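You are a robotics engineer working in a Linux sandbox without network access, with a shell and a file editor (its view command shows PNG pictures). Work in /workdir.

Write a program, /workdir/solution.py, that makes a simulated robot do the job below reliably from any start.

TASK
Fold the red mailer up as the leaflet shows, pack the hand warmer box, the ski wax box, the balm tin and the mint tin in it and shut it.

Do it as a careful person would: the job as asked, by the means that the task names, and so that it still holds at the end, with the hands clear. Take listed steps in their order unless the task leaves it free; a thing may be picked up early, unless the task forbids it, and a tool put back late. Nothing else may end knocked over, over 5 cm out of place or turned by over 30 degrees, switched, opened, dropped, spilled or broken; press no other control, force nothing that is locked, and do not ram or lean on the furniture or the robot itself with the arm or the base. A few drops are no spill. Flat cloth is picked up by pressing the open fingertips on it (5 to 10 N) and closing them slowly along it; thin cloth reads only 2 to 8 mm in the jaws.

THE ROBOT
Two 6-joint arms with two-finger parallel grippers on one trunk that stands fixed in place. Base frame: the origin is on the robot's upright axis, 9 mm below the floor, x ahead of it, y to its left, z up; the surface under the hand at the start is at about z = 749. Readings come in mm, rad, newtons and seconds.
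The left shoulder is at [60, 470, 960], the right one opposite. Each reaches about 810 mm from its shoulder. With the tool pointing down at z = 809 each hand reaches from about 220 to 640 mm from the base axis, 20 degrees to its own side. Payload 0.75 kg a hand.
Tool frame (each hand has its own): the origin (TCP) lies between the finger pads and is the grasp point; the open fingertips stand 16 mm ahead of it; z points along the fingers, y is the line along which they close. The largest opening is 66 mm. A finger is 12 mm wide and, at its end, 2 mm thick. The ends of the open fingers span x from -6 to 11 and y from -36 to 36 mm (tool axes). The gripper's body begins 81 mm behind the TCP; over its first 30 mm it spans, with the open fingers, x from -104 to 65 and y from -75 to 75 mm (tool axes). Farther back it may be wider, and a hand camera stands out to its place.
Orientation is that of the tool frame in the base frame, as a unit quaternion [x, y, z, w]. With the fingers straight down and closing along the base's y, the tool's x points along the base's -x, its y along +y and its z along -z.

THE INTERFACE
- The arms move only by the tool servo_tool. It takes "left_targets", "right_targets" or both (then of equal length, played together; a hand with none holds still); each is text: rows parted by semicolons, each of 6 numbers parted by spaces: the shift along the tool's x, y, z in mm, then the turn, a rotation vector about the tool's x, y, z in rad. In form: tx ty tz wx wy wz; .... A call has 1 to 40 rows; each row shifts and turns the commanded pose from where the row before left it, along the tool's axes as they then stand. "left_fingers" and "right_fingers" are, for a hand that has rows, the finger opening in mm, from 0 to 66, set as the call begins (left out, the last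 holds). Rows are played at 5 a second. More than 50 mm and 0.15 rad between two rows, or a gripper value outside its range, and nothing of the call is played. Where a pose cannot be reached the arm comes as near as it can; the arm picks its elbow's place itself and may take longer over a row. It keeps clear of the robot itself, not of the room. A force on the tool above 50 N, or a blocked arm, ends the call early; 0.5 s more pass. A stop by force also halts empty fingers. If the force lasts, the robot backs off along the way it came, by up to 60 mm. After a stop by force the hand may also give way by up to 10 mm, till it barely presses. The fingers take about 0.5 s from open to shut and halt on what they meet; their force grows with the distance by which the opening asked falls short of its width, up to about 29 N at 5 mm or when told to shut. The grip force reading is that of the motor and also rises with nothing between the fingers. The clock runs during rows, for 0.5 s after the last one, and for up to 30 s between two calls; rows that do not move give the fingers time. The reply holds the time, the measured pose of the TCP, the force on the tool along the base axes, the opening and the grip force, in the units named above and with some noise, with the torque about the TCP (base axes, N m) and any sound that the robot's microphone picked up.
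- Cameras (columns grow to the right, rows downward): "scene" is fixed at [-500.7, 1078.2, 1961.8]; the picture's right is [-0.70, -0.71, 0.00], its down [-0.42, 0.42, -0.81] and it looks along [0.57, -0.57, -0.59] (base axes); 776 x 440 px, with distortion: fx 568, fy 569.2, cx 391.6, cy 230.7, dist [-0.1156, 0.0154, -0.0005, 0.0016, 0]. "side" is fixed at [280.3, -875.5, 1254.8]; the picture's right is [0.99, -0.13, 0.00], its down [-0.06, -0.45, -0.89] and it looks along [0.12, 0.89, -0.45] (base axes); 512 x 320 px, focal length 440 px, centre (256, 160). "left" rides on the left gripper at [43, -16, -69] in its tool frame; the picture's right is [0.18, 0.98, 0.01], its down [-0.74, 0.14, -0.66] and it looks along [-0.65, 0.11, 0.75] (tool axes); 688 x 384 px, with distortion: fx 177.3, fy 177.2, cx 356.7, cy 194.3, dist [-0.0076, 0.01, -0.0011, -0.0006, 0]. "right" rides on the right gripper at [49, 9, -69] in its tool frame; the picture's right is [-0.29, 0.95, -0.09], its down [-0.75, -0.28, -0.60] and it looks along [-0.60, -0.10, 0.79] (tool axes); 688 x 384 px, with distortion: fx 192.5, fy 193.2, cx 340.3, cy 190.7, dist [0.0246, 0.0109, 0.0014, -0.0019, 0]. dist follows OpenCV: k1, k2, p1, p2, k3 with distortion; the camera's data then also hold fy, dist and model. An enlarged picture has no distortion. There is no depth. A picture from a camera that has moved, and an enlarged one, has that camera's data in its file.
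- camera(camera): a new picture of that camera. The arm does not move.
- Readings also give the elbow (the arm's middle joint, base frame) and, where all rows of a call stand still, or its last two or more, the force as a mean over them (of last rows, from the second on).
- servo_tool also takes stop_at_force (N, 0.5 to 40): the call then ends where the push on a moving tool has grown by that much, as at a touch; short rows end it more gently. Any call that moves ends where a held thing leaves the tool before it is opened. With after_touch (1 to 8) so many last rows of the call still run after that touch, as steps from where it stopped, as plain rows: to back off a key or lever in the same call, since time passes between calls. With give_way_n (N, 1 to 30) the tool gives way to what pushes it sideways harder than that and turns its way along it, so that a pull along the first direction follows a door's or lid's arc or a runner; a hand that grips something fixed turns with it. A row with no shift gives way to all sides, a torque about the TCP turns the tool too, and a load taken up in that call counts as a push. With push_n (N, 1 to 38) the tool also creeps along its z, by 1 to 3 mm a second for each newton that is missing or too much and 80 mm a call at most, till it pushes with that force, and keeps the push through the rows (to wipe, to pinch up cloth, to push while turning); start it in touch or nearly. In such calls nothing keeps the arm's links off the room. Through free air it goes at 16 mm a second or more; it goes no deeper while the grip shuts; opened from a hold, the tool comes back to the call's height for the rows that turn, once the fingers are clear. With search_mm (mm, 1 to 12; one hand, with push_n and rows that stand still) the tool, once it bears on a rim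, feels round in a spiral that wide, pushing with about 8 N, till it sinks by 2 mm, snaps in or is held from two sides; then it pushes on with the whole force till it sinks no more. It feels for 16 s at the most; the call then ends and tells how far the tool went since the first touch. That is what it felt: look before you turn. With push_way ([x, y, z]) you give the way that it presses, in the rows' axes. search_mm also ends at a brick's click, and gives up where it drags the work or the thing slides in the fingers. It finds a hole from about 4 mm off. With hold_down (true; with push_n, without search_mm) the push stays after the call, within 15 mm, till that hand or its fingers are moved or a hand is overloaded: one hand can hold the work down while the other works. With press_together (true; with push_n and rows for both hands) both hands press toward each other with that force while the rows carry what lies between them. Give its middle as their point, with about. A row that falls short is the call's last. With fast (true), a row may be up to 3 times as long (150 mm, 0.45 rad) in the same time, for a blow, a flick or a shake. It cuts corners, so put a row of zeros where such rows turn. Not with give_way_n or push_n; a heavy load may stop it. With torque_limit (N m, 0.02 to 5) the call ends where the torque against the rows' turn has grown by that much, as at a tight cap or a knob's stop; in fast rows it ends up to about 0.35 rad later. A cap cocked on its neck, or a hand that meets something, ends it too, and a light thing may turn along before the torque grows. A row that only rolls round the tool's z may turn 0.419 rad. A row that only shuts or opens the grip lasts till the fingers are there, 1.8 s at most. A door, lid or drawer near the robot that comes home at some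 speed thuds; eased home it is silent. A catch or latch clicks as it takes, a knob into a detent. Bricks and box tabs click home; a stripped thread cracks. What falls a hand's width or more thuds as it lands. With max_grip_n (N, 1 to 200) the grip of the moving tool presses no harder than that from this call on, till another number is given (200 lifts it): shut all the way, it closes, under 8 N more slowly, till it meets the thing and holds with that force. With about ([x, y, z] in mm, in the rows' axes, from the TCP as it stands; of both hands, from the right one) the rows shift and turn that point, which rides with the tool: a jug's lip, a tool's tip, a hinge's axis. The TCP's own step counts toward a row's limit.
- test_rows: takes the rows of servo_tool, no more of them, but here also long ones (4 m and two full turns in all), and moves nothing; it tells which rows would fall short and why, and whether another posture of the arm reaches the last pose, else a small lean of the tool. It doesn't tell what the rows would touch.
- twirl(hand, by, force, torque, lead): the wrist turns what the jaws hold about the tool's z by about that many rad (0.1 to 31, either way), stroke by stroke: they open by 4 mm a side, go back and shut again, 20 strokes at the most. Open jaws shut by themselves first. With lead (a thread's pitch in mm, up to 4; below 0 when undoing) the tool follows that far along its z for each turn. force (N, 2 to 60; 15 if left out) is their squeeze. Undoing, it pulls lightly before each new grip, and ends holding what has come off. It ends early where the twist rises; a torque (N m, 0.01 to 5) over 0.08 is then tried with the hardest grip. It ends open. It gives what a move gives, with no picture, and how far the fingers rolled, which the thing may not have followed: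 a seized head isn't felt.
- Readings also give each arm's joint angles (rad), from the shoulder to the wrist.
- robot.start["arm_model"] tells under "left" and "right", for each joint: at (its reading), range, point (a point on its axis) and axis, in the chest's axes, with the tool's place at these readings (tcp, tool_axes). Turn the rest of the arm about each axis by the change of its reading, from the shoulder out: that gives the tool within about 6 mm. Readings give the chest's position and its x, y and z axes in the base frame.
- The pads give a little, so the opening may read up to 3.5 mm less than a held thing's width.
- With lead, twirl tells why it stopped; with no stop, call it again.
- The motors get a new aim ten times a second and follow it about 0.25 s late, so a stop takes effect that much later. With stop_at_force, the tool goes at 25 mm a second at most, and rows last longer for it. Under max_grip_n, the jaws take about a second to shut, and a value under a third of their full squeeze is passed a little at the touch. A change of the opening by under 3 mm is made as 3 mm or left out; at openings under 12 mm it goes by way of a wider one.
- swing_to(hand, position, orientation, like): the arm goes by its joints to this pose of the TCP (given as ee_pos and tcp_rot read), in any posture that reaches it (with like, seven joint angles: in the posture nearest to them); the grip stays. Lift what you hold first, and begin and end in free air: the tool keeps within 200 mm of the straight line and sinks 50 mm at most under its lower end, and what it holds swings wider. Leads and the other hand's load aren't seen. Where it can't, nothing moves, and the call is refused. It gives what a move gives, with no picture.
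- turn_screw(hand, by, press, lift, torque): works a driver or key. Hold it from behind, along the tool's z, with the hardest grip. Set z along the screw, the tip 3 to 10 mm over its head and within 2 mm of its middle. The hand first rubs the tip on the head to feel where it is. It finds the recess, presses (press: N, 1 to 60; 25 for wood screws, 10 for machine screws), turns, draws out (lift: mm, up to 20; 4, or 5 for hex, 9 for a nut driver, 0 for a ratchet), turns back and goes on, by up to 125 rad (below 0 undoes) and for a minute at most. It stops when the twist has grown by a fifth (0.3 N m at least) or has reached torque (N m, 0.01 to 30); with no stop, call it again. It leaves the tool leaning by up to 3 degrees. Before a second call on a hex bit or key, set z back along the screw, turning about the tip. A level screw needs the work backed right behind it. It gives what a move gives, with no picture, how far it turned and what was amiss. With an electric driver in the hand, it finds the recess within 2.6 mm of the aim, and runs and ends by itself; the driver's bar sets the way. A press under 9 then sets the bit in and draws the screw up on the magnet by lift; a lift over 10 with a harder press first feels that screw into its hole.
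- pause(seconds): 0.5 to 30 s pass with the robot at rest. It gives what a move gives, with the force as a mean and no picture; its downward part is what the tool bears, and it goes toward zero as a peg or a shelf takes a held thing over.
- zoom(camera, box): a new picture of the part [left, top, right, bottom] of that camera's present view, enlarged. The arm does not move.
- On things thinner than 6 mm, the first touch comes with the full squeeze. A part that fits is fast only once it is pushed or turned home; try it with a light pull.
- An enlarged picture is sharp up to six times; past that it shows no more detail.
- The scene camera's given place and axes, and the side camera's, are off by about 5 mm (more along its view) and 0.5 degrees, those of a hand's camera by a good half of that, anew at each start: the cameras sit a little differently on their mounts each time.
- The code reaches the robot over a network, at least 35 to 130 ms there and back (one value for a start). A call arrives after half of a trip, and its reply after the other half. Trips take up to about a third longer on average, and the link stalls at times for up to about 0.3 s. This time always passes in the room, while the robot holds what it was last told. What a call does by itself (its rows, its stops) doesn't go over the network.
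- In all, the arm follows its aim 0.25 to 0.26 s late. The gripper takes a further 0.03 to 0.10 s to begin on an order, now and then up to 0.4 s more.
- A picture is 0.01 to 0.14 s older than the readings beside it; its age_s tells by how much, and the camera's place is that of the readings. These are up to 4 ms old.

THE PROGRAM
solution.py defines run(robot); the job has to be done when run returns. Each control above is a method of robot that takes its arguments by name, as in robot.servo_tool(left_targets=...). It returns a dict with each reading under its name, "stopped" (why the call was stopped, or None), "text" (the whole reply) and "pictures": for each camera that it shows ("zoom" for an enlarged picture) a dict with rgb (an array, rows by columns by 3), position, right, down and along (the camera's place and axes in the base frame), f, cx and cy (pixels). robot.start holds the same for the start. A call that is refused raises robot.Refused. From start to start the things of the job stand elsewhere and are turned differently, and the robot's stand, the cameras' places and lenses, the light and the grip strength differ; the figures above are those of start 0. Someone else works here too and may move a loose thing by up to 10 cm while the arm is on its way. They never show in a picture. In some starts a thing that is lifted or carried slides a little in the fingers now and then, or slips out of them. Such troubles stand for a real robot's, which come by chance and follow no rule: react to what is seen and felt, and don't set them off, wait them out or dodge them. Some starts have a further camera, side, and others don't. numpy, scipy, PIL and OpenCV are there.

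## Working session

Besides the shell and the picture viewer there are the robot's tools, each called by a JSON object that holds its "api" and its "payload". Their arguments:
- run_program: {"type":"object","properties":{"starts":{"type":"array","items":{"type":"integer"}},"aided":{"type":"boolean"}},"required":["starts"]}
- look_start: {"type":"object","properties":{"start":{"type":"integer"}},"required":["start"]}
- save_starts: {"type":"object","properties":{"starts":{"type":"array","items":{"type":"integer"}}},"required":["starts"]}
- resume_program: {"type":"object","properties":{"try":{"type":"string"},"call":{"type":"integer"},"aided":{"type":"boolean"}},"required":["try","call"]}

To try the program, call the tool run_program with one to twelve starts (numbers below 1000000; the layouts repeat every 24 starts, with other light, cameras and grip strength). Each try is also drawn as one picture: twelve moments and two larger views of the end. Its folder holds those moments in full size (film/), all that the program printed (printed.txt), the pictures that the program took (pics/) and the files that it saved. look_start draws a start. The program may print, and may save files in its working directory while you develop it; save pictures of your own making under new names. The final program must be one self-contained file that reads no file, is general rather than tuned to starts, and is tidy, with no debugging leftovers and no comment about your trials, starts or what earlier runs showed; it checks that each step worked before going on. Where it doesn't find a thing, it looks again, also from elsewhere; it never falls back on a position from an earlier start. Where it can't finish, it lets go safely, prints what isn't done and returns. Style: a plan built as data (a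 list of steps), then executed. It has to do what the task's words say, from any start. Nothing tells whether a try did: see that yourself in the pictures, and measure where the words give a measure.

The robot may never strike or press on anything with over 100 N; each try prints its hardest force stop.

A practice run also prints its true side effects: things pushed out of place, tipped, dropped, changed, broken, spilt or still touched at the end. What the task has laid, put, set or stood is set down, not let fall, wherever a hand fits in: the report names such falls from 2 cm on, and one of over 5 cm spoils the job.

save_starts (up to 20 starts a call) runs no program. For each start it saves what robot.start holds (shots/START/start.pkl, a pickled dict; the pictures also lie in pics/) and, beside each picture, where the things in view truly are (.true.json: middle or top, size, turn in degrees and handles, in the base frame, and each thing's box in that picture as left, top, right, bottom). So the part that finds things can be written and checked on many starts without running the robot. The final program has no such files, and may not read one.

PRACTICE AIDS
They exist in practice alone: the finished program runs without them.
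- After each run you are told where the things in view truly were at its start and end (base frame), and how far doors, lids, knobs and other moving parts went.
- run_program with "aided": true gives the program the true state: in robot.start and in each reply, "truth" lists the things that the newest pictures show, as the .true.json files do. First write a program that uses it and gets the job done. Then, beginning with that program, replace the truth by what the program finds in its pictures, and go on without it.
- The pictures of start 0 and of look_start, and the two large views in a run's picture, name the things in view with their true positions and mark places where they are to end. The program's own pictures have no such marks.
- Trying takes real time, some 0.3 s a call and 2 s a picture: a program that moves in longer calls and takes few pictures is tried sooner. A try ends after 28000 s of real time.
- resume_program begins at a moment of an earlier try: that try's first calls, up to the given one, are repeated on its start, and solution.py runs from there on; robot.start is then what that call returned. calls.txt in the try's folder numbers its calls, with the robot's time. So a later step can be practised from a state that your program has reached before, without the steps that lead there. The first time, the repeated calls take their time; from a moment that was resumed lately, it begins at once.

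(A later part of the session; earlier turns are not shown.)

```bash
cd /workdir && cat src/35_rig.py
```

```text
def slide(A, B, s):
    """A pose between two tool poses, with the fingertips on the straight line."""
    R = blend(A, B, s)[:3, :3]
    return pose(R, tip_of(A) * (1 - s) + tip_of(B) * s - R @ TIP)


def steps_between(A, B, step, swivel):
    return max(1, math.ceil(max(np.linalg.norm(tip_of(A) - tip_of(B)) / step,
                                np.linalg.norm(rotvec(A[:3, :3].T @ B[:3, :3])) / swivel)))


def filled(poses, step=25.0, swivel=0.2):
    out = [poses[0]]
    for A, B in zip(poses, poses[1:]):
        n = steps_between(A, B, step, swivel)
        out += [slide(A, B, (k + 1) / n) for k in range(n)]
    return out


ROLLS = (np.eye(4), pose(p=TIP) @ pose(turn(EZ, 180)) @ pose(p=-TIP))


class Way:
    """Tool poses for a hand to pass. scenes: for each pose, the card that it has to keep off; bears: where it
    presses, so that the table has to be under it; rolls: how the hand may face; note: for whoever made it."""

    def __init__(self, hand, poses, opening, scenes=None, bears=None, rolls=ROLLS, note=None):
        self.hand, self.opening, self.bears, self.rolls, self.note = hand, opening, bears, rolls, note
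        self.poses, self.dense = np.array(poses), np.array(filled(poses))
        self.scenes = scenes or [NOTHING] * len(poses)


class Rig:
    """Both arms, and what is known of the things that they have to keep clear of."""

    def __init__(self, robot):
        self.robot = robot
        self.arms = {hand: Arm(hand, robot.start) for hand in HANDS}
        self.table = 742.0           # height of the table top
        self.box = None              # pose of the mailer
        self.folds = dict.fromkeys(CREASES, 0.0)
        self.edge = None             # a frame on the table's near edge, x toward the table
        self.things = np.array([(500 + 0.5 * z, y, 742 + z) for y in range(-700, 701, 25) for z in range(0, 400, 25)])
        self.rolls = dict.fromkeys(HANDS, ROLLS[0])
        self.heard = ""
        self.random = np.random.default_rng(0)

    def take(self, reply):
        for arm in self.arms.values():
            arm.read(reply)
        self.heard += reply["text"]

    def wait(self, seconds=0.5):
        self.take(self.robot.pause(seconds=seconds))

    def card_points(self):
        return apply(self.box, card(self.folds))

    def on_table(self, points):
        return np.min(apply(inv(self.edge), points)[..., 0])

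    def arm_line(self, hand, q):
        frames = links(hand, q + self.arms[hand].zero)
        return np.vstack([np.linspace(frames[2][:3, 3], frames[4][:3, 3], 8),
                          apply(frames[-1], [(0, 0, -165), (0, 0, -130)])])

    def clearance(self, hand, q, opening, points, other=True, tips=True):
        """The least gap between this arm and the table, the robot's platform, the other arm and some points."""
        T, line = self.arms[hand].true_pose(q), self.arm_line(hand, q)
        corners = apply(T, np.vstack(hand_hulls(opening)[0 if tips else 2:]))
        gaps = [corners[:, 2].min() - self.table, 4 * self.arms[hand].off_platform(q) + 8]
        near = points[np.linalg.norm(points - line[-1], axis=1) < 190]
        if len(near):
            gaps += [hand_gap(T, opening, near).min() - CARD / 2, cdist(line[:8], points[::5]).min() - 40]
        if other:
            arm = self.arms[OTHER[hand]]
            U, theirs = arm.true_pose(), self.arm_line(arm.hand, arm.q)
            gaps.append(cdist(line, theirs).min() - 75)
            if gaps[-1] < 220:
                gaps += [hand_gap(T, opening, theirs).min() - 38, hand_gap(U, arm.width, line).min() - 38,
                         hand_gap(T, opening, apply(U, hand_points(arm.width))).min()]
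        return min(gaps)

    def swing(self, hand, aim):
        arm = self.arms[hand]
        order = arm.lead(aim)
        T, s = forward(hand, order), -SIDE[hand]
        try:
            reply = self.robot.swing_to(hand=hand, position=T[:3, 3].tolist(),
                                        orientation=Rotation.from_matrix(T[:3, :3]).as_quat().tolist(),
                                        like=np.insert(order * vec(s, 1, 1, s, 1, s), 2, 0).tolist())
        except self.robot.Refused as refusal:
            arm.lead(arm.q.copy())
            raise NoWay("the %s arm cannot swing there: %s" % (hand, refusal))
        arm.command = T
        self.take(reply)
        if reply["stopped"]:
            arm.rest_here()
            raise Trouble("the %s arm was stopped: %s" % (hand, reply["stopped"]))

    def travel(self, hand, goal, opening=None):
        """Swing through free air to these joint angles, by a detour where the direct way is not clear."""
        arm = self.arms[hand]
        start, width = arm.aim, arm.width
        points = self.things if self.box is None else np.vstack([self.card_points()[::2], self.things])
        ends = [self.clearance(hand, q, width, points) for q in (start, goal)]

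        def length(a, b):
            return np.linalg.norm((a - b) * vec(450, 450, 350, 200, 200, 100))

        def is_clear(route):
            for a, b in zip(route, route[1:]):
                for q in self.random.permutation(np.linspace(a, b, 2 + int(length(a, b) / 18))):
                    need = min([22] + [gap - 3 + 0.15 * length(q, end) for gap, end in zip(ends, (start, goal))])
                    if self.clearance(hand, q, width, points) < need:
                        return False
            return True

        def hops(a, b):
            """The robot swings by a way of its own where the direct one is much bent, so that is gone in parts."""
            path = np.array([forward(hand, q)[:3, 3] for q in np.linspace(a, b, 15)])
            bend = np.linalg.norm(path - np.linspace(path[0], path[-1], 15), axis=1).max()
            if bend < 140 and path[:, 2].min() > path[[0, -1], 2].min() - 30:
                return [b]
            return hops(a, (a + b) / 2) + hops((a + b) / 2, b)

        def drawn_in(q, by):
            wrist = links(hand, q)[4][:3, 3] + by
            return np.r_[joints_for(hand, pose(p=wrist + WRIST_TO_TCP * EZ))[0][:3], q[3:]]

        routes = [[start, goal]]
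        for k in range(240):
            by = [(self.random.normal(size=3) * 0.45 + (-0.2, 0.5 * SIDE[hand], 0.8)) * (40 + k) for _ in range(2)]
            between = start + (goal - start) * self.random.uniform(size=6)
            vias = [drawn_in(between, by[0])] if k % 2 else [drawn_in(start, by[0]), drawn_in(goal, by[k % 4 // 2])]
            if all(((q > JOINT_LOW + 0.03) & (q < JOINT_HIGH - 0.03)).all() and q[2] > 0.4 for q in vias):
                routes.append([start, *vias, goal])
        routes.sort(key=lambda route: sum(60 + length(a, b) for a, b in zip(route, route[1:])))
        route = next(filter(is_clear, routes), None)
        if route is None:
            raise NoWay("the %s arm has no clear way" % hand)
        for q in sum(map(hops, route, route[1:]), []):
            self.swing(hand, q)
        if opening is not None and abs(opening - arm.width) > 1.5:
            self.grip(hand, opening)

    def withdraw(self, hand):
        """Take a hand up and over to its own side."""
        T = tool_at((320, SIDE[hand] * 420, self.table + 230), EZ, EY)
        if np.linalg.norm(tip_of(T) - tip_of(self.arms[hand].true_pose())) > 40:
            self.travel(hand, self.arms[hand].readings_for(T, vec(0, 0, 1.5, 0, 1.5, 0))[0])

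    def play(self, aims, push=(0, 0, 0), loose=False, **options):
        """Servo along joint angles, for one hand or both. loose: it is no fault if the card leaves the fingers."""
        k, n = 0, len(next(iter(aims.values())))
        while k < n:
            rows = {hand + "_targets": self.arms[hand].rows(path[k:k + 39] + path[k:k + 39][-1:], push)
                    for hand, path in aims.items()}
            reply = self.robot.servo_tool(**rows, **options)
            self.take(reply)
            stop = reply["stopped"] or ("out of reach" if "out of reach" in reply["text"] else "")
            if not stop:
                k += 39
                continue
            others = {hand: [self.arms[hand].aim] * n for hand in HANDS}
            for hand in HANDS:
                self.arms[hand].rest_here()
            row = re.search(r"row (\d+)", stop)
            if not (loose and "left the tool" in stop):
                raise Trouble("a move was cut short: " + stop)
            k = min(k + (max(0, int(row.group(1)) - 2) if row else 38), n - 1)
            for hand, path in {**others, **aims}.items():
                self.swing(hand, path[k])

    def move(self, poses, step=20.0, swivel=0.13, opening=None, **options):
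        """Lead the fingertips through poses (hand -> list; lists of one length), step mm at most in each row."""
        ways = {hand: [self.arms[hand].true_pose(self.arms[hand].aim)] + list(way) for hand, way in poses.items()}
        aims = {hand: [self.arms[hand].aim] for hand in ways}
        for k in range(1, len(next(iter(ways.values())))):
            n = max(steps_between(way[k - 1], way[k], step, swivel) for way in ways.values())
            for hand, way in ways.items():
                path, room = self.arms[hand].follow([slide(way[k - 1], way[k], (i + 1) / n) for i in range(n)],
                                                    aims[hand][-1])
                if room < 0:
                    raise Trouble("the %s arm cannot follow the move" % hand)
                aims[hand] += path
        if opening is not None:
            options.update({hand + "_fingers": float(np.clip(opening, 0, 66)) for hand in ways})
        self.play({hand: path[1:] for hand, path in aims.items()}, **options)

    def grip(self, hand, opening, force=200, push=(0, 0, 0)):
        self.play({hand: [self.arms[hand].aim]}, push, max_grip_n=force, **{hand + "_fingers": opening})

    def rate(self, ways, frame, least=0.0, other=False):
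        """The way that suits its arm best in this frame: its merit (up to 1), the way, its roll, the first joints."""
        best = (least, None, None, None)
        for way in ways:
            arm = self.arms[way.hand]
            limit = 1 if way.bears is None else min(1, (self.on_table(apply(frame, way.bears)) - 8) / 15)
            for roll in way.rolls:
                for room, q in arm.postures(frame @ way.dense @ roll, 18 * best[0]):
                    merit = min(room / 18, limit) - 0.01 * np.abs(q - arm.aim).sum()
                    path = arm.follow(frame @ way.poses @ roll, q)[0] if merit > best[0] else []
                    for at, scene in zip(path, way.scenes):
                        if merit > best[0]:
                            points = np.vstack([apply(frame, scene), self.things])
                            merit = min(merit, (self.clearance(way.hand, at, way.opening, points, other, False) + 5) / 10)
                    if merit > best[0]:
                        best = (merit, way, roll, q)
        return best

    def begin(self, ways, opening=None, frame=None):
        """Take a hand to the start of the best of these ways, which lie in the mailer's frame if in no other."""
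        _, way, roll, q = self.rate(ways, self.box if frame is None else frame, other=True)
        if way is None:
            raise NoWay("no posture of the arm has room for this")
        self.rolls[way.hand] = roll
        self.travel(way.hand, q, way.opening if opening is None else opening)
        return way

    def work(self, poses, **options):
        """Move through poses given in the mailer's frame, with each hand facing as it began."""
        self.move({hand: [self.box @ T @ self.rolls[hand] for T in way] for hand, way in poses.items()}, **options)

    def bear_down(self, hand, T, press, most, **options):
        """Move down to a pose against a spring, pressing as hard as it takes up to a limit; that force is returned."""
        for _ in range(3):
            self.work({hand: [T]}, push=(0, 0, -press), **options)
            lag = self.arms[hand].lag()[2]
            if lag < 2 or press == most:
                break
            press = min(press + 0.4 * lag, most)
        return press
```

```bash
cd /workdir && cat src/55_mover.py src/57_handler.py
```

```text
# ---------------------------------------------------------------- moving the goods

WORK_WIDTH = 330                     # the table is kept bare this far to either side of the robot's middle
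LIFT = 35                            # height at which things are carried over the table
BASE = np.eye(4)


def grasp(place, lean, tilt=0):
    """Fingers on both long sides of a thing that lies at this pose, the wrist leaning toward its near end."""
    R = turn(EY, tilt)
    return place @ tool_at((0, 0, 7 + abs(tilt) / 6), R @ turn(EX, lean) @ EZ, R @ EX)


class Mover(Surveyor):
    """Carries the goods."""

    def carrying_ways(self, good, route, leans, tilts=(0,), rolls=ROLLS):
        """Ways to pick a thing up and to take it through the poses of a route."""
        around, ways = self.card_points(), []
        for angle, lean, tilt in itertools.product(range(0, 360, 30 if good.round else 180), leans, tilts):
            start = grasp(good.pose @ pose(turn(EZ, angle)), lean, tilt)
            poses = [raised(start, 45), start, raised(start, LIFT)] + [grasp(T, lean) for T in route]
            ways += [Way(hand, poses, min(66, good.size[0] + 16), [around] * (len(poses) - 1) + [NOTHING], rolls=rolls,
                         note=route) for hand in HANDS if SIDE[hand] * good.pose[1, 3] > -150]
        return ways

    def carry(self, good, ways, exactly=False):
        """Pick a thing up and set it down by the best of these ways. exactly: allow for how it sits in the fingers."""
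        def is_held():
            return abs(arm.width - good.size[0] + 1) < 7

        self.mind_things(but=good)
        way = self.begin(ways, frame=BASE)
        hand, arm = way.hand, self.arms[way.hand]
        above, start, *route = way.poses @ self.rolls[hand]
        if not np.linalg.norm(self.misplacement(hand, good, good.pose)) < 7:
            raise Trouble("the %s has been moved" % good.name)
        self.move({hand: [start]}, step=8)
        self.grip(hand, 0, 9)
        if not is_held():
            raise Trouble("the fingers missed the " + good.name)
        try:
            self.move({hand: route[:2]}, step=14)
            slid = np.nan_to_num(self.misplacement(hand, good, way.note[0])) if exactly else np.zeros(3)
            *route, end = pose(p=-slid) @ route[1:]
            self.move({hand: route + [raised(end, 10)]}, step=14)
            self.move({hand: [end]}, step=3)
            if arm.lag()[2] > 7 or not is_held():
                raise Trouble("the %s has not got to its place" % good.name)
        except Trouble:
            self.swing(hand, arm.q)
            if is_held():
                T, height = arm.true_pose(), max(T[2, 3] for T in route)
                self.move({hand: [raised(T, height - T[2, 3]), raised(start, height - start[2, 3]), start]}, step=10)
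            raise
        self.grip(hand, min(66, arm.width + 7))
        self.move({hand: [route[-1]]})

    def park(self, good):
        """Set a thing down out of the way, on its own side of the table."""
        self.mind_things(but=good)
        taken = cKDTree(np.vstack([self.things, self.card_points()]) * (1, 1, 0))
        spots = block(range(240, 621, 20), np.sign(good.pose[1, 3]) * np.arange(WORK_WIDTH + 40, 500, 20), (0,))

        def is_free(place):
            points = apply(place, good.points())
            return min(self.on_table(points), *self.unsure.query(points)[0], *taken.query(points * (1, 1, 0))[0]) > 28

        spots = sorted(spots, key=lambda at: abs(abs(at[1]) - 410) + 0.3 * abs(at[0] - 400))
        places = list(filter(is_free, (self.placed(x, y, -90) for x, y, _ in spots)))[:12]
        for tilts, place in itertools.product(((0,), (12, -12)), places):
            ways = self.carrying_ways(good, [raised(place, LIFT), place], (0, 21, 35, 45), tilts)
            if self.rate(ways, BASE, 0.1)[1]:
                self.carry(good, ways)
                good.pose = place
                self.mind_things()
                return
        raise NoWay("there is no way to set the %s aside" % good.name)
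# ---------------------------------------------------------------- taking hold of the mailer and shifting it

WORK_PLACE, LEEWAY = vec(395, -25, -95), vec(25, 40, 12)      # x, y and turn of the mailer that suit both arms
MIDDLE = vec(0, 60, 0)               # of the flat blank
CRANK = 40                           # degrees by which the hand tips to lift a flat flap
SETTING = 8                          # seconds for which a crease is held, so that it springs back less
LIFTED = 12                          # degrees from which a finger gets under a flap
RAISED = 25                          # degrees from which a hand gets round a wall

# Flaps with a free edge: a point on the crease, the way from there to the edge in degrees, and how far that is.
Flap = collections.namedtuple("Flap", "root toward length")
FLAPS = {"front ear+": Flap((90, -73), 0, 46.5), "front ear-": Flap((-90, -73), 180, 46.5),
         "back ear+": Flap((90, 73), 0, 46.5), "back ear-": Flap((-90, 73), 180, 46.5),
         "wing+": Flap((82, 169), 0, 48.7), "wing-": Flap((-82, 169), 180, 48.7), "tuck": Flap((0, 208.5), 90, 51.2)}


def from_edge(flap, by):
    return flap.root + turn(EZ, flap.toward)[:2, 0] * (flap.length - by)


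class Pinch(Way):
    """A way to take a panel by its faces, with the hand set as for the first key, and to lead it through the rest:
    one leg for each key, and a last one that carries the mailer through the poses of a route. The fingertips come
    and go along the panel as it stands by itself."""

    def __init__(self, hand, folds, panel, at, toward, *keys, route=(), rolls=ROLLS):
        def grip(angles):
            return pinch_pose(angles, panel, at, toward, self.thick)

        def along(angles, T):
            return [pose(p=tip_of(backed(grip(angles), by)) - tip_of(T)) @ T for by in (0, 35)]

        wall = [name for name in CREASES if panel.startswith("outer") and name[-1] == panel[-1] and "wing" not in name]
        self.thick, self.route = WALL if wall else CARD, route
        self.stages = [[{**folds, **keys[0]}]]
        self.folds = {crease: max(folds[crease], 0.6 * angle - 5) for crease, angle in keys[0].items()}
        for key in keys[1:]:
            self.stages.append(stages(self.stages[-1][-1], key))
            self.folds.update(key)
        (held,), *self.legs = [list(map(grip, leg)) for leg in self.stages]
        poses, after = sum(self.legs, along(folds, held)[::-1] + [held]), {**folds, **self.folds}
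        scenes = [card(angles, panel, *wall) for angles in sum(self.stages, [folds, folds])]
        end, last = route[-1] if route else np.eye(4), poses[-1]
        self.legs += [[T @ last for T in route]] * bool(route)
        poses += [T @ last for T in route] + [end @ T for T in along(after, last)]
        scenes += [apply(T, scenes[-1]) for T in route] + [apply(end, card(after, panel, *wall))] * 2
        super().__init__(hand, poses, self.thick + 3, scenes, rolls=rolls)


def by_side_wall(side, lean=25):
    """Arguments for a Pinch on a finished side wall."""
    return "outer" + TAG[side], (side * 134, -5), 90 - side * (90 + lean), {}


class Handler(Mover):
    """Takes hold of the card, and shifts the mailer to where the arms have room for the next fold."""

    def pinch(self, way, opening=26, first=True):
        """Take hold of the card. first: the other hand does not hold it."""
        if first:
            self.withdraw(OTHER[way.hand])
        self.begin([way], opening)
        if first:
            self.glance(way.hand)
        self.work({way.hand: way.poses[1:2]}, step=8)
        self.work({way.hand: [way.poses[2]] * 3}, opening=0, max_grip_n=200 if way.thick == CARD else 20)
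        if not 0.3 * way.thick < self.arms[way.hand].width < way.thick + 2:
            raise Trouble("the fingers missed the card")

    def lead_on(self, way, presses=()):
        """presses: for each leg after which the crease is given time to set, the force that holds it down."""
        self.folds.update(way.folds)
        for leg, press in itertools.zip_longest(way.legs, presses):
            self.work({way.hand: leg}, step=12, push=(0, 0, -(press or 0)))
            if press is not None:
                self.wait(SETTING)

    def let_go(self, hand, opening=26, by=35):
        arm = self.arms[hand]
        self.grip(hand, opening)
        self.move({hand: [backed(arm.true_pose(arm.aim), by)]}, step=12)

    def fold(self, way, *presses, first=True):
        self.pinch(way, first=first)
        self.lead_on(way, presses)
        self.grip(way.hand, 26)
        self.work({way.hand: way.poses[-2:]}, step=10)

    def cranking(self, flap):
        """Ways to lift a flat flap. A fingertip that bears on a crease sticks in it, so it is set well behind."""
        at = from_edge(FLAPS[flap], self.random.uniform(60, 62))
        around = card(self.folds, *[c for c, T in panel_poses(self.folds).items() if T[2, 2] > 0.98], flap, PANELS[flap][0])
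        stances = [functools.partial(crank_pose, flap, at, lean) for lean in (0, 20, -20)]
        return [Way(hand, [stance(0, 66, 25), stance(0, 66), stance(CRANK, 66), stance(20, 66, 45)], 66, [around] * 4,
                    bears=(*at, 0), note=(flap, stance)) for hand in HANDS for stance in stances]

    def crank(self, way):
        """Lift a flat flap off the table: one fingertip pins the card down, the other draws the flap's edge up."""
        hand, (flap, stance) = way.hand, way.note
        arm, least = self.arms[hand], FLAPS[flap].length + 0.5
        push = self.box[:3, :3] @ np.cross(PANELS[flap][2], EZ) - 25 * EZ
        self.withdraw(OTHER[hand])
        self.begin([way])
        self.glance(hand)
        down = stance(self.random.uniform(-1.7, -1.1), arm.width)
        self.work({hand: [raised(down, 8)]})
        self.work({hand: [down]}, step=3)
        self.work({hand: [down]}, push=push * EZ)
        self.work({hand: [down] * 5}, push=push * EZ, opening=least, max_grip_n=11)
        if arm.width > least + 1.5:
            self.folds[flap] = CRANK / 2
            self.work({hand: [stance(s * CRANK, arm.width - (arm.width - least) * s * s / 2)
                              for s in np.linspace(0.1, 1, 8)]}, push=push)
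            self.work({hand: [stance(CRANK, 66)] * 3}, opening=66)
            self.work({hand: [stance(CRANK, 66, 10), way.poses[-1]]})
        else:
            self.work({hand: [raised(down, 25)]})
        self.look(hand, flap)

    def standing(self, box, shape, things):
        """How well the mailer lies at this pose: clear of other things, and with its floor on the table."""
        gap = things.query(apply(box, shape), distance_upper_bound=30)[0].min()
        return min(1, (gap - 8) / 18, (self.on_table(apply(box, CARD_POINTS["floor"])) + 25) / 30)

    def routes(self, goal, sense):
        """Rows of poses by which the mailer gets to a pose without brushing anything, turning in this sense."""
        shape, things = card(self.folds)[::2], cKDTree(self.things)
        first, last = [np.r_[apply(T, MIDDLE)[:2], heading(T)] for T in (self.box, goal)]
        last[2] = first[2] + sense * ((sense * (last[2] - first[2]) + 30) % 360 - 30)
        need = min(0.3, self.standing(self.box, shape, things) - 0.25)
        for k in range(120):
            via = (first + last) / 2 + self.random.normal(size=3) * (8, 8, 2) * min(k, 12)
            route = [self.placed(*at) @ pose(p=-MIDDLE) for a, b in ((first, via), (via, last))
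                     for at in np.linspace(a, b, 2 + int(np.linalg.norm((a - b) * (1, 1, 3)) / 25))[1:]]
            if all(self.standing(T, shape, things) > need for T in route):
                yield route

    def holds(self, flaps):
        """How the mailer can be held as it is folded now, or by these flaps: arguments for a Pinch."""
        if "inner-" in self.fast:
            return [by_side_wall(side, lean) for side in TAG for lean in (25, 40)]
        front = self.folds["front"]
        by_front = [("front", (x, -91), skew - 90, {"front": max(50, front)}) for x in (30, -30) for skew in (0, 35, -35)]
        by_flap = [(name, from_edge(FLAPS[name], 16), FLAPS[name].toward + skew, {name: max(50, self.folds[name])})
                   for name in flaps for skew in (0, 35, -35)]
        return by_front if front > 55 else by_flap + [(*hold, {"front": 90}) for hold in by_front if front > RAISED]

    def shifting(self, routes, flaps):
        """A way to slide the mailer along one of these routes or, if no arm can go that far, a part of it; or None."""
        for share, route in itertools.product((1, 0.6, 0.3), routes):
            route = [inv(self.box) @ T for T in route[:math.ceil(share * len(route))]]
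            ways = [Pinch(hand, self.folds, *hold, route=[raised(T, 3) for T in route] + route[-1:])
                    for hold in self.holds(flaps) for hand in HANDS]
            way = self.rate(ways, self.box, 0.2 * share)[1]
            if way:
                return way
        return None

    def shift(self, goal):
        """Slide the mailer to a pose by a flap; where none is to be had, lift one."""
        sense = math.copysign(1, heading(inv(self.box) @ goal))
        for _ in range(12):
            routes = list(itertools.islice(self.routes(goal, sense), 10))
            way = self.shifting(routes, [flap for flap in FLAPS if self.folds[flap] > LIFTED])
            if way:
                end = self.box @ way.route[-1]
                self.fold(way)
                self.box = end
                self.look(way.hand, *way.folds)
                if np.allclose(end, goal):
                    return
                continue
            flat = [flap for flap in FLAPS if self.folds[flap] <= LIFTED
                    and self.folds["front" if "front" in flap else "back"] < RAISED]
            cranks = filter(None, (self.rate(self.cranking(flap), self.box, 0.15)[1] for flap in flat))
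            way = next((way for way in cranks if self.shifting(routes, way.note[:1])), None)
            if way:
                self.crank(way)
            else:
                sense = -sense
        raise NoWay("there is no way to shift the mailer")

    def arrange(self, choices):
        """See that the mailer lies where the arms have room for a move. choices gives, for each part of the move,
        the ways to do it; the best way for each part is returned."""
        def merit(at, least):
            box = self.placed(*at)
            worst = min(0.8, self.standing(box, shape, things))
            for ways in parts:
                if worst > least:
                    worst = min(worst, self.rate(ways, box, least)[0])
            return worst

        for enough in (0.45, 0.25, 0.1, 0):
            parts, shape, things, place = choices(), card(self.folds)[::2], cKDTree(self.things), self.unknowns()[PLACE]
            now = merit(place, -2)
            best = now - 0.2
            for k in range(400 * (now < enough)):
                at = (self.random.normal(WORK_PLACE, LEEWAY * (0.3 + k / 80)) if k < 240 and k % 4 < 3
                      else self.random.normal(place, LEEWAY / 3))
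                detour = 0.04 * np.linalg.norm((at - WORK_PLACE) / LEEWAY)
                found = merit(at, best + detour) - detour
                if found > best + 1e-6:
                    best, place = found, at
            if now > 0 and best < now + 0.05:
                return [self.rate(ways, self.box)[1] for ways in parts]
            if merit(place, 0) <= 0:
                break
            self.shift(self.placed(*place))
        raise NoWay("the mailer has no place where the arms have room")
```

```bash
cd /workdir && cat src/60_folds.py src/65_packer.py src/70_plan.py
```

```text
# ---------------------------------------------------------------- folding the walls

class Folder(Handler):
    """The moves that make a tray of the blank. The mailer is so light that it always has to be held."""

    def __init__(self, robot):
        super().__init__(robot)
        self.flattened = 0           # how often the front wall has been folded as far as it goes

    def lead_by_ear(self, wall, sides, angles):
        """Fold the front or back wall up by an ear. angles: of the ear and the wall; the crease sets at the third."""
        s = 1 if wall == "back" else -1
        way, = self.arrange(lambda: [[
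            Pinch(hand, self.folds, ear, (side * 118, s * 87), 90 - side * (90 - s * 45), *[{ear: a, wall: b} for a, b in angles])
            for side in sides for ear in [wall + " ear" + TAG[side]] for hand in HANDS]])
        self.fold(way, None, 0)
        self.look(way.hand, *way.folds)

    def lift_wall(self, wall):
        """No finger gets under a flat wall, so first an ear is lifted, and then the wall by it."""
        def lifted():
            return [side for side in TAG if self.folds[wall + " ear" + TAG[side]] > LIFTED]

        def choices():
            return [self.cranking(wall + " ear+") + self.cranking(wall + " ear-")]

        if lifted():
            return self.lead_by_ear(wall, lifted(), ((60, self.folds[wall]), (30, 40), (0, 95), (10, 60)))
        way = self.rate(*choices(), self.box, 0.15)[1] or self.arrange(choices)[0]
        if not lifted():
            self.crank(way)

    def raise_front(self):
        """Fold the front wall far over the floor, so that it springs back no farther than upright."""
        def choices():
            keys = {"front": max(50, self.folds["front"])}, {"front": 138}, {"front": 144}, {"front": 92}
            return [[Pinch(hand, self.folds, "front", (-30 * SIDE[hand], -88), -90 - skew * SIDE[hand], *keys)
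                     for hand in HANDS for skew in (0, 30)]]

        if self.folds["front"] < RAISED:
            return self.lift_wall("front")
        way, = self.arrange(choices)
        self.fold(way, None, 22)
        self.flattened += 1
        self.look(way.hand, "front", "front ear+", "front ear-")

    def raise_back(self):
        if self.folds["back"] < RAISED:
            return self.lift_wall("back")
        self.lead_by_ear("back", TAG, ((10, max(58, self.folds["back"])), (0, 80), (0, 140), (0, 78)))

    def steadying(self, side, route=()):
        """Ways for the hand on one side to hold the front wall upright."""
        return [Pinch(WORKER[side], self.folds, "front", (side * x, -85), -90 + side * skew, {}, {"front": 88}, route=route)
                for x, skew in ((50, 25),)]

    def fold_ears(self, side):
        """Sweep both ears of a side far in with the shut fingertips, while the other hand holds the front wall."""
        def sweep(wall, y):
            def at(angle, out):
                return outside_point({wall: walls[wall], ear: angle}, ear, (side * (90 + out), y), 2)

            ear = wall + " ear" + TAG[side]
            first = min(self.folds[ear], 20)
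            tips = [at(first - 22, 70), at(first - 35, 40)] + [at(angle, 35) for angle in np.linspace(first, 150, 11)]
            return [tool_at(p, (side, 0, 1), EY) for p in tips + [at(110, 35), at(80, 38), (side * 155, 0, 30)]]

        hand, walls = WORKER[side], {"front": 88, "back": self.folds["back"]}
        way = Way(hand, sweep("back", 71.5) + sweep("front", -71.5), 0)
        _, hold = self.arrange(lambda: [[way], self.steadying(-side)])
        self.pinch(hold)
        self.lead_on(hold)
        self.begin([way])
        self.folds.update(dict.fromkeys(ears(side), 82))
        for poses in np.split(way.poses, 2):
            self.work({hand: poses[:-3]}, step=10)
            self.wait(SETTING)
            self.work({hand: poses[-3:]}, step=10)
        self.let_go(hold.hand)
        self.look(hand, *ears(side), "back")

    def crease_strip(self, side):
        """Slide the fingers along a side strip to its top crease, and fold both that and the strip's foot. The other
        hand tips the mailer, so that a finger gets under the strip."""
        def at_top(outer, slope, out=57.0):
            x, _, z = turn(-EY, outer) @ EX * out + (93.3, 0, 1.4)
            return scoop_pose(side, x, z, slope)

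        hand = WORKER[side]
        scoop = [scoop_pose(side, x, z, 45) for x, z in ((232, 34), (226, 15), (198, 15), (175, 40))] + [at_top(35, 45)]
        bend = [at_top(50, 52), at_top(68, 68), at_top(85, 85), at_top(70, 92, 58), at_top(50, 100, 59),
                at_top(30, 108, 60), at_top(10, 112, 60), at_top(30, 105, 60), at_top(45, 98, 60)]
        way = Way(hand, scoop + bend + [backed(bend[-1], 75)], 4)
        way.scenes = [card(self.folds, *strip(side))] * len(way.poses)
        tipped = pose(p=PANELS["back"][1]) @ pose(turn(EX, -11)) @ pose(p=-PANELS["back"][1])
        _, hold = self.arrange(lambda: [[way], self.steadying(-side, [tipped])])
        self.pinch(hold)
        self.lead_on(hold)
        self.begin([way], 22)
        self.work({hand: scoop[1:3]}, step=8)
        self.work({hold.hand: hold.legs[0][-1:]}, step=8)
        self.work({hand: scoop[3:]}, step=8)
        self.grip(hand, 0)
        if not 0.8 < self.arms[hand].width < 4.5:
            raise Trouble("the fingers missed the side strip")
        self.folds.update(zip(strip(side), (30, 57, 2)))
        self.work({hand: bend[:-2]})
        self.wait(SETTING)
        self.work({hand: bend[-2:]})
        self.let_go(hand, 24, 75)
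        self.let_go(hold.hand)
        self.look(hand, *strip(side)[:2])

    def roll_strip(self, side):
        """Raise a side strip and roll it in over the ears till its tab clicks home. The ears are low enough only
        while the front and back walls stand upright, so the other hand holds up the back wall."""
        hand, outer, ear = WORKER[side], self.folds["outer" + TAG[side]], "back ear" + TAG[-side]
        rise = [straddle(side, *angles) for angles in np.linspace((min(outer, 70) - 12, 57, 2), (84, 69, 2), 6)]
        roll = [straddle(side, 88, 78, 5)] + [straddle(side, 90, 90, angle) for angle in np.linspace(10, 64, 4)]
        way = Way(hand, [backed(rise[0][0], 15)] + [T for T, _ in rise + roll] + [wall_grip(side, 17, lean=-10)], 30)
        way.scenes = [card({**self.folds, "back": 90}, *strip(side), *ears(side), "floor", "front")] * len(way.poses)
        if ear in self.fast:
            _, hold = self.arrange(lambda: [[way], [Pinch(OTHER[hand], self.folds, *by_side_wall(-side))]])
            self.pinch(hold)
            self.work({hold.hand: hold.poses[2:3]}, push=(0, 0, -3))
        else:
            _, hold = self.arrange(lambda: [[way], [Pinch(OTHER[hand], self.folds, ear, (-side * 117, 87), 90 + side * 34,
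                                                          {}, {ear: 80, "back": max(72, self.folds["back"])}, {"back": 90})]])
            self.pinch(hold)
            self.work({hold.hand: hold.legs[0]})
        self.begin([way], rise[-1][1])
        self.work({hand: [T for T, _ in rise]}, step=10, loose=True)
        if ear not in self.fast:
            self.work({hold.hand: hold.legs[1]})
        self.heard = ""
        self.folds.update(zip(strip(side), (52, 57, 62)))
        for T, opening in roll:
            self.work({hand: [T]}, opening=opening, step=8, loose=True, max_grip_n=10)
        self.seat_tab(side)
        self.let_go(hold.hand, 28)
        self.look(hand, *strip(side)[::2], *ears(-side), "front", "back")

    def seat_tab(self, side):
        """Squeeze a rolled wall at its foot, rock it and let it go, till its tab is heard to click; then press it home."""
        def work(T, **options):
            self.work({WORKER[side]: [T] * 3}, step=4, loose=True, **options)

        for lean in (8, 8, 12, 12, 15, 15):
            work(wall_grip(side, 15, 26, lean=-4), opening=26)
            work(wall_grip(side, 15, 14, lean=lean), opening=0, max_grip_n=18)
            work(wall_grip(side, 17, lean=-lean))
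            work(wall_grip(side, 15), push=(0, 0, -20))
            work(wall_grip(side, 16))
            work(wall_grip(side, 17), opening=26)
            if "click" in self.heard:
                self.fast |= {*strip(side), *ears(side)}
                self.folds.update(dict.fromkeys([*self.fast, "front", "back"], 90))
                break
        work(backed(wall_grip(side, 17), 70))
        if "click" in self.heard:
            on_top = pose(p=(-side * 1.5, 0, 0)) @ wall_grip(side, 63)
            work(raised(on_top, 12), opening=0)
            work(on_top)
            work(on_top, push=(0, 0, -8))
            self.wait(SETTING)
            work(raised(on_top, 25))

    def roll_side(self, side):
        outer, top, inner = strip(side)
        if self.folds[outer] < 15 and min(self.folds[ear] for ear in ears(side)) < 55:
            self.fold_ears(side)
        elif self.folds[top] + self.folds[inner] < 32:
            self.crease_strip(side)
        else:
            self.roll_strip(side)


def strip(side):
    return [name + TAG[side] for name in ("outer", "top", "inner")]


def ears(side):
    return [name + TAG[side] for name in ("front ear", "back ear")]
# ---------------------------------------------------------------- packing and shutting

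ON_WALL = tool_at((-89, 0, 61.5), (-0.8, 0, 1), EX)
HOLDING_DOWN = Way("left", [raised(backed(ON_WALL, 30), 10), raised(ON_WALL, 5), ON_WALL], 0)


class Packer(Folder):
    """The moves that fill the tray and shut its lid."""

    def in_the_way(self):
        return [good for good in self.goods
                if good.seat is None and np.abs(apply(good.pose, good.points())[:, 1]).min() < WORK_WIDTH]

    def clear_table(self):
        for good in sorted(self.in_the_way(), key=lambda good: -abs(good.pose[1, 3])):
            self.spot(good)
            try:
                self.park(good)
            except NoWay:
                continue

    def pack(self, good, side, under=None):
        """Lay a thing in one half of the tray, lengthwise from front to back."""
        z = CARD + (Good.height if under else 0)
        x = under.seat[0, 3] if under else side * (53.5 - good.size[0] / 2)
        seat = pose(p=(x, 1, z))
        self.fast |= {"front", "back"}
        self.spot(good)
        hand = HANDS[int(good.pose[1, 3] < 0)]
        route = [pose(p=(-SIDE[hand] * 215, -25, LIFT)), pose(p=(-SIDE[hand] * 160, -25, 72)), pose(p=(x, -10, 72)),
                 raised(seat, 72 - z), seat]
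        self.arrange(lambda: [[Way(hand, [grasp(T, 21) for T in route], 60, rolls=ROLLS[:1])]])
        ways = self.carrying_ways(good, [self.box @ T for T in route], (22, 27), rolls=ROLLS[:1])
        self.mind_things(but=good)
        if not self.rate(ways, BASE)[1]:
            return self.park(good)
        self.carry(good, ways, exactly=True)
        good.pose, good.seat = None, seat
        self.contents.append(apply(seat, good.points()))
        self.mind_things()
        self.look(hand)

    def wing_pinching(self, side, *keys):
        return Pinch(WORKER[side], self.folds, "wing" + TAG[side], (side * 114, 172), 90 - side * 55, {}, *keys,
                     rolls=[ROLLS[side < 0]])

    def fold_flaps(self):
        """Fold the tuck flap and the lid's wings in, each while the other hand holds a wing."""
        right, left = (self.wing_pinching(side, {"wing" + TAG[side]: 112}, {"wing" + TAG[side]: 60}) for side in (1, -1))
        tuck = Pinch("left", self.folds, "tuck", (-58, 240), 158, {}, {"tuck": 116}, {"tuck": 64})
        self.arrange(lambda: [[right], [left], [tuck]])
        self.pinch(right)
        if self.folds["tuck"] < 40:
            self.fold(tuck, first=False)
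        self.pinch(left, first=False)
        self.lead_on(left)
        self.lead_on(right)
        for hand in HANDS:
            self.let_go(hand)
        self.look("right", "tuck", "wing+", "wing-")

    def is_tucked(self):
        return self.folds["lid"] > 64 and self.folds["lid"] + self.folds["tuck"] > 155

    def closing(self):
        """A way to shut the lid with one fingertip on it and one on the tuck flap; its note holds, for each pose, the
        lid's angle and the opening."""
        def astride(lid, tuck, out=35, opening=None, slope=None):
            folds = {**self.folds, "lid": max(lid, self.folds["lid"] - 1), "tuck": tuck}
            on_tuck, on_lid = outside_point(folds, "tuck", (5, 208.5 + out)), outside_point(folds, "lid", (5, 175.5))
            across = unit(on_tuck - on_lid) if slope is None else turn(EX, slope) @ -EY
            opening = opening or np.linalg.norm(on_tuck - on_lid)
            return tool_at(on_lid + across * opening / 2, np.cross(across, EX) + 0.35 * EX, across), (lid, opening)

        tuck = max(50, self.folds["tuck"])
        folding = ((43, tuck), (44, tuck + 12), (45, 90), (47, 105), (51, 122), (59, 123), (65, 118), (72, 107, 27),
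                   (73, 90, 35, 40, 14))
        lowering = (78, 90, 35, 60, 2), (84, 90, 35, 60, 0), (90, 90, 35, 60, 0)
        poses, note = zip(*(astride(*key) for key in folding * (not self.is_tucked()) + lowering))
        return Way("right", [backed(poses[0], 35), *poses], note[0][1], note=note)

    def hold_down(self):
        self.begin([HOLDING_DOWN])
        self.work({"left": HOLDING_DOWN.poses[1:]}, step=5)
        self.work({"left": HOLDING_DOWN.poses[2:]}, push=(0, 0, -18))

    def tuck_wings(self):
        """Lower the lid with its wings held in, till the side walls keep them. The left hand goes on holding it."""
        def poked(folds, off=0):
            return tool_at(outside_point(folds, "wing+", (118, 174), 2.5 + off), (0.8, 0, 0.6), EY)

        def choices():
            keys = ({}, {"wing-": 85, "wing+": self.folds["wing+"] + 6}, {"wing-": 100, "wing+": 78},
                    {"wing-": 96, "wing+": 108}, {"lid": 43}, {"wing-": 92, "wing+": 90})
            pins = [Pinch("left", self.folds, "wing-", (-121, 177), toward, *keys, rolls=ROLLS[1:]) for toward in (122, 126, 130)]
            between = sum(pins[0].stages, [])
            pokes = [poked({**self.folds, "wing+": self.folds["wing+"] - 15}, 12), *map(poked, between), poked(between[-1], 40)]
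            return [pins, [Way("right", pokes, 0, rolls=ROLLS[:1])], [self.closing()], [HOLDING_DOWN]]

        pin, poke, *_ = self.arrange(choices)
        self.pinch(pin, 22)
        self.begin([poke])
        self.work({"left": pin.poses[2:-2], "right": poke.poses[1:-1]}, step=6, loose=True)
        if self.arms["left"].lag()[2] > 10:
            self.work({"left": pin.poses[-3:1:-1], "right": poke.poses[-2:0:-1]}, step=6, loose=True)
            raise Trouble("the lid's wings have not gone in")
        self.work({"right": poke.poses[-1:]}, loose=True)
        self.folds.update(pin.folds)

    def reopen(self):
        """Bend a half shut lid right back, so that it stays open and its tuck flap can be swung in anew."""
        keys = {}, {"lid": -14, "tuck": 52}, {"lid": -2}
        way, _ = self.arrange(lambda: [[Pinch("right", self.folds, "tuck", (60, 238), toward, *keys)
                                        for toward in (10, -5, -20)], [HOLDING_DOWN]])
        self.pinch(way)
        self.hold_down()
        self.lead_on(way, [0])
        self.work({"left": [HOLDING_DOWN.poses[1], pose(p=(-45, -35, 15)) @ ON_WALL]}, step=8)
        self.let_go("right")
        self.folds.update({"wing+": 60, "wing-": 60})
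        self.look("right", "lid", "tuck", "wing+", "wing-")

    def shut(self):
        """Bend the tuck flap in behind the front wall and press the lid down."""
        is_open = self.folds["lid"] < 30
        if is_open:
            self.tuck_wings()
        elif self.is_tucked():
            self.withdraw("left")
        else:
            return self.reopen()
        close = self.begin([self.closing()])
        self.work({"right": close.poses[1:2]}, step=6)
        if is_open:
            self.let_go("left", 12, 25)
            self.move({"left": [pose(p=self.box[:3, :3] @ (-50, 0, 20)) @ self.arms["left"].true_pose()]})
        self.hold_down()
        press = 0
        for T, (lid, opening) in zip(close.poses[1:], close.note):
            press = self.bear_down("right", T, press, 8 * (lid > 55), opening=opening, step=6, loose=True, max_grip_n=15)
        self.work({"right": [close.poses[-1]] * 2}, push=(0, 0, -8))
        self.folds.update({"lid": 90, "tuck": 90})
        self.work({"left": HOLDING_DOWN.poses[::-1]}, step=8)
        self.wait(SETTING)
        self.work({"right": [raised(close.poses[-1], 60)]})
        self.look("right", "lid", "tuck", "wing+", "wing-")

    def release(self):
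        """Open each hand that is at work and draw it back."""
        for hand, arm in self.arms.items():
            around = np.vstack([self.card_points(), self.things])
            if self.clearance(hand, arm.q, arm.width, around) < 15:
                with contextlib.suppress(Trouble):
                    self.swing(hand, arm.q)
                    self.grip(hand, min(66, arm.width + 18))
                T = arm.true_pose()
                for away in (backed(T, 60), raised(backed(T, 35), 25), raised(T, 50), backed(T, 25)):
                    with contextlib.suppress(Trouble):
                        self.swing(hand, arm.q)
                        self.move({hand: [away]}, step=10, loose=True)
                        break

    def recover(self):
        """After a move has failed: let go and see how things stand."""
        if self.unsure is not None:
            self.release()
            self.mind_things()
            with contextlib.suppress(Trouble):
                self.look("right", *CREASES)
# ---------------------------------------------------------------- the plan

Step = collections.namedtuple("Step", "what move done")
ROUNDS = 7                           # a step's move is repeated till the step is done, at most so often


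def make_plan(p):
    def folded(least, *creases):
        return lambda: min(p.folds[crease] for crease in creases) >= least

    def packing(good, side, under=None):
        return Step("pack the " + good.name, lambda: p.pack(good, side, under), lambda: good.seat is not None)

    warmer, wax, balm, mint = p.goods
    return [
        Step("find the mailer and the things to pack", p.survey, lambda: p.unsure is not None),
        Step("clear the middle of the table", p.clear_table, lambda: not p.in_the_way()),
        Step("fold the front wall up", p.raise_front, lambda: p.folds["front"] >= 90 - 8 * p.flattened),
        Step("fold the back wall up", p.raise_back, folded(54, "back")),
        Step("fold the left ears in", lambda: p.fold_ears(-1), folded(55, *ears(-1))),
        Step("fold the right ears in", lambda: p.fold_ears(1), folded(55, *ears(1))),
        Step("raise the right side wall and roll it in", lambda: p.roll_side(1), lambda: "inner+" in p.fast),
        Step("raise the left side wall and roll it in", lambda: p.roll_side(-1), lambda: "inner-" in p.fast),
        packing(warmer, -1),
        packing(wax, 1),
        packing(balm, -1, warmer),
        packing(mint, 1, wax),
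        Step("fold the tuck flap and the lid's wings", p.fold_flaps, folded(40, "tuck", "wing+", "wing-")),
        Step("shut the lid", p.shut, folded(84, "lid")),
    ]


def run(robot):
    packer = Packer(robot)
    plan = make_plan(packer)
    for k, step in enumerate(plan):
        for _ in range(ROUNDS):
            if not step.done() and not packer.lost:
                try:
                    step.move()
                except Trouble as trouble:
                    print("While trying to %s: %s." % (step.what, trouble))
                    packer.recover()
        if not step.done() or packer.lost:
            print("Not done: " + "; ".join(step.what for step in plan[k:]) + ".")
            break
    else:
        print("The mailer is folded, packed and shut.")
    for hand in HANDS:
        with contextlib.suppress(Trouble):
            packer.withdraw(hand)
```

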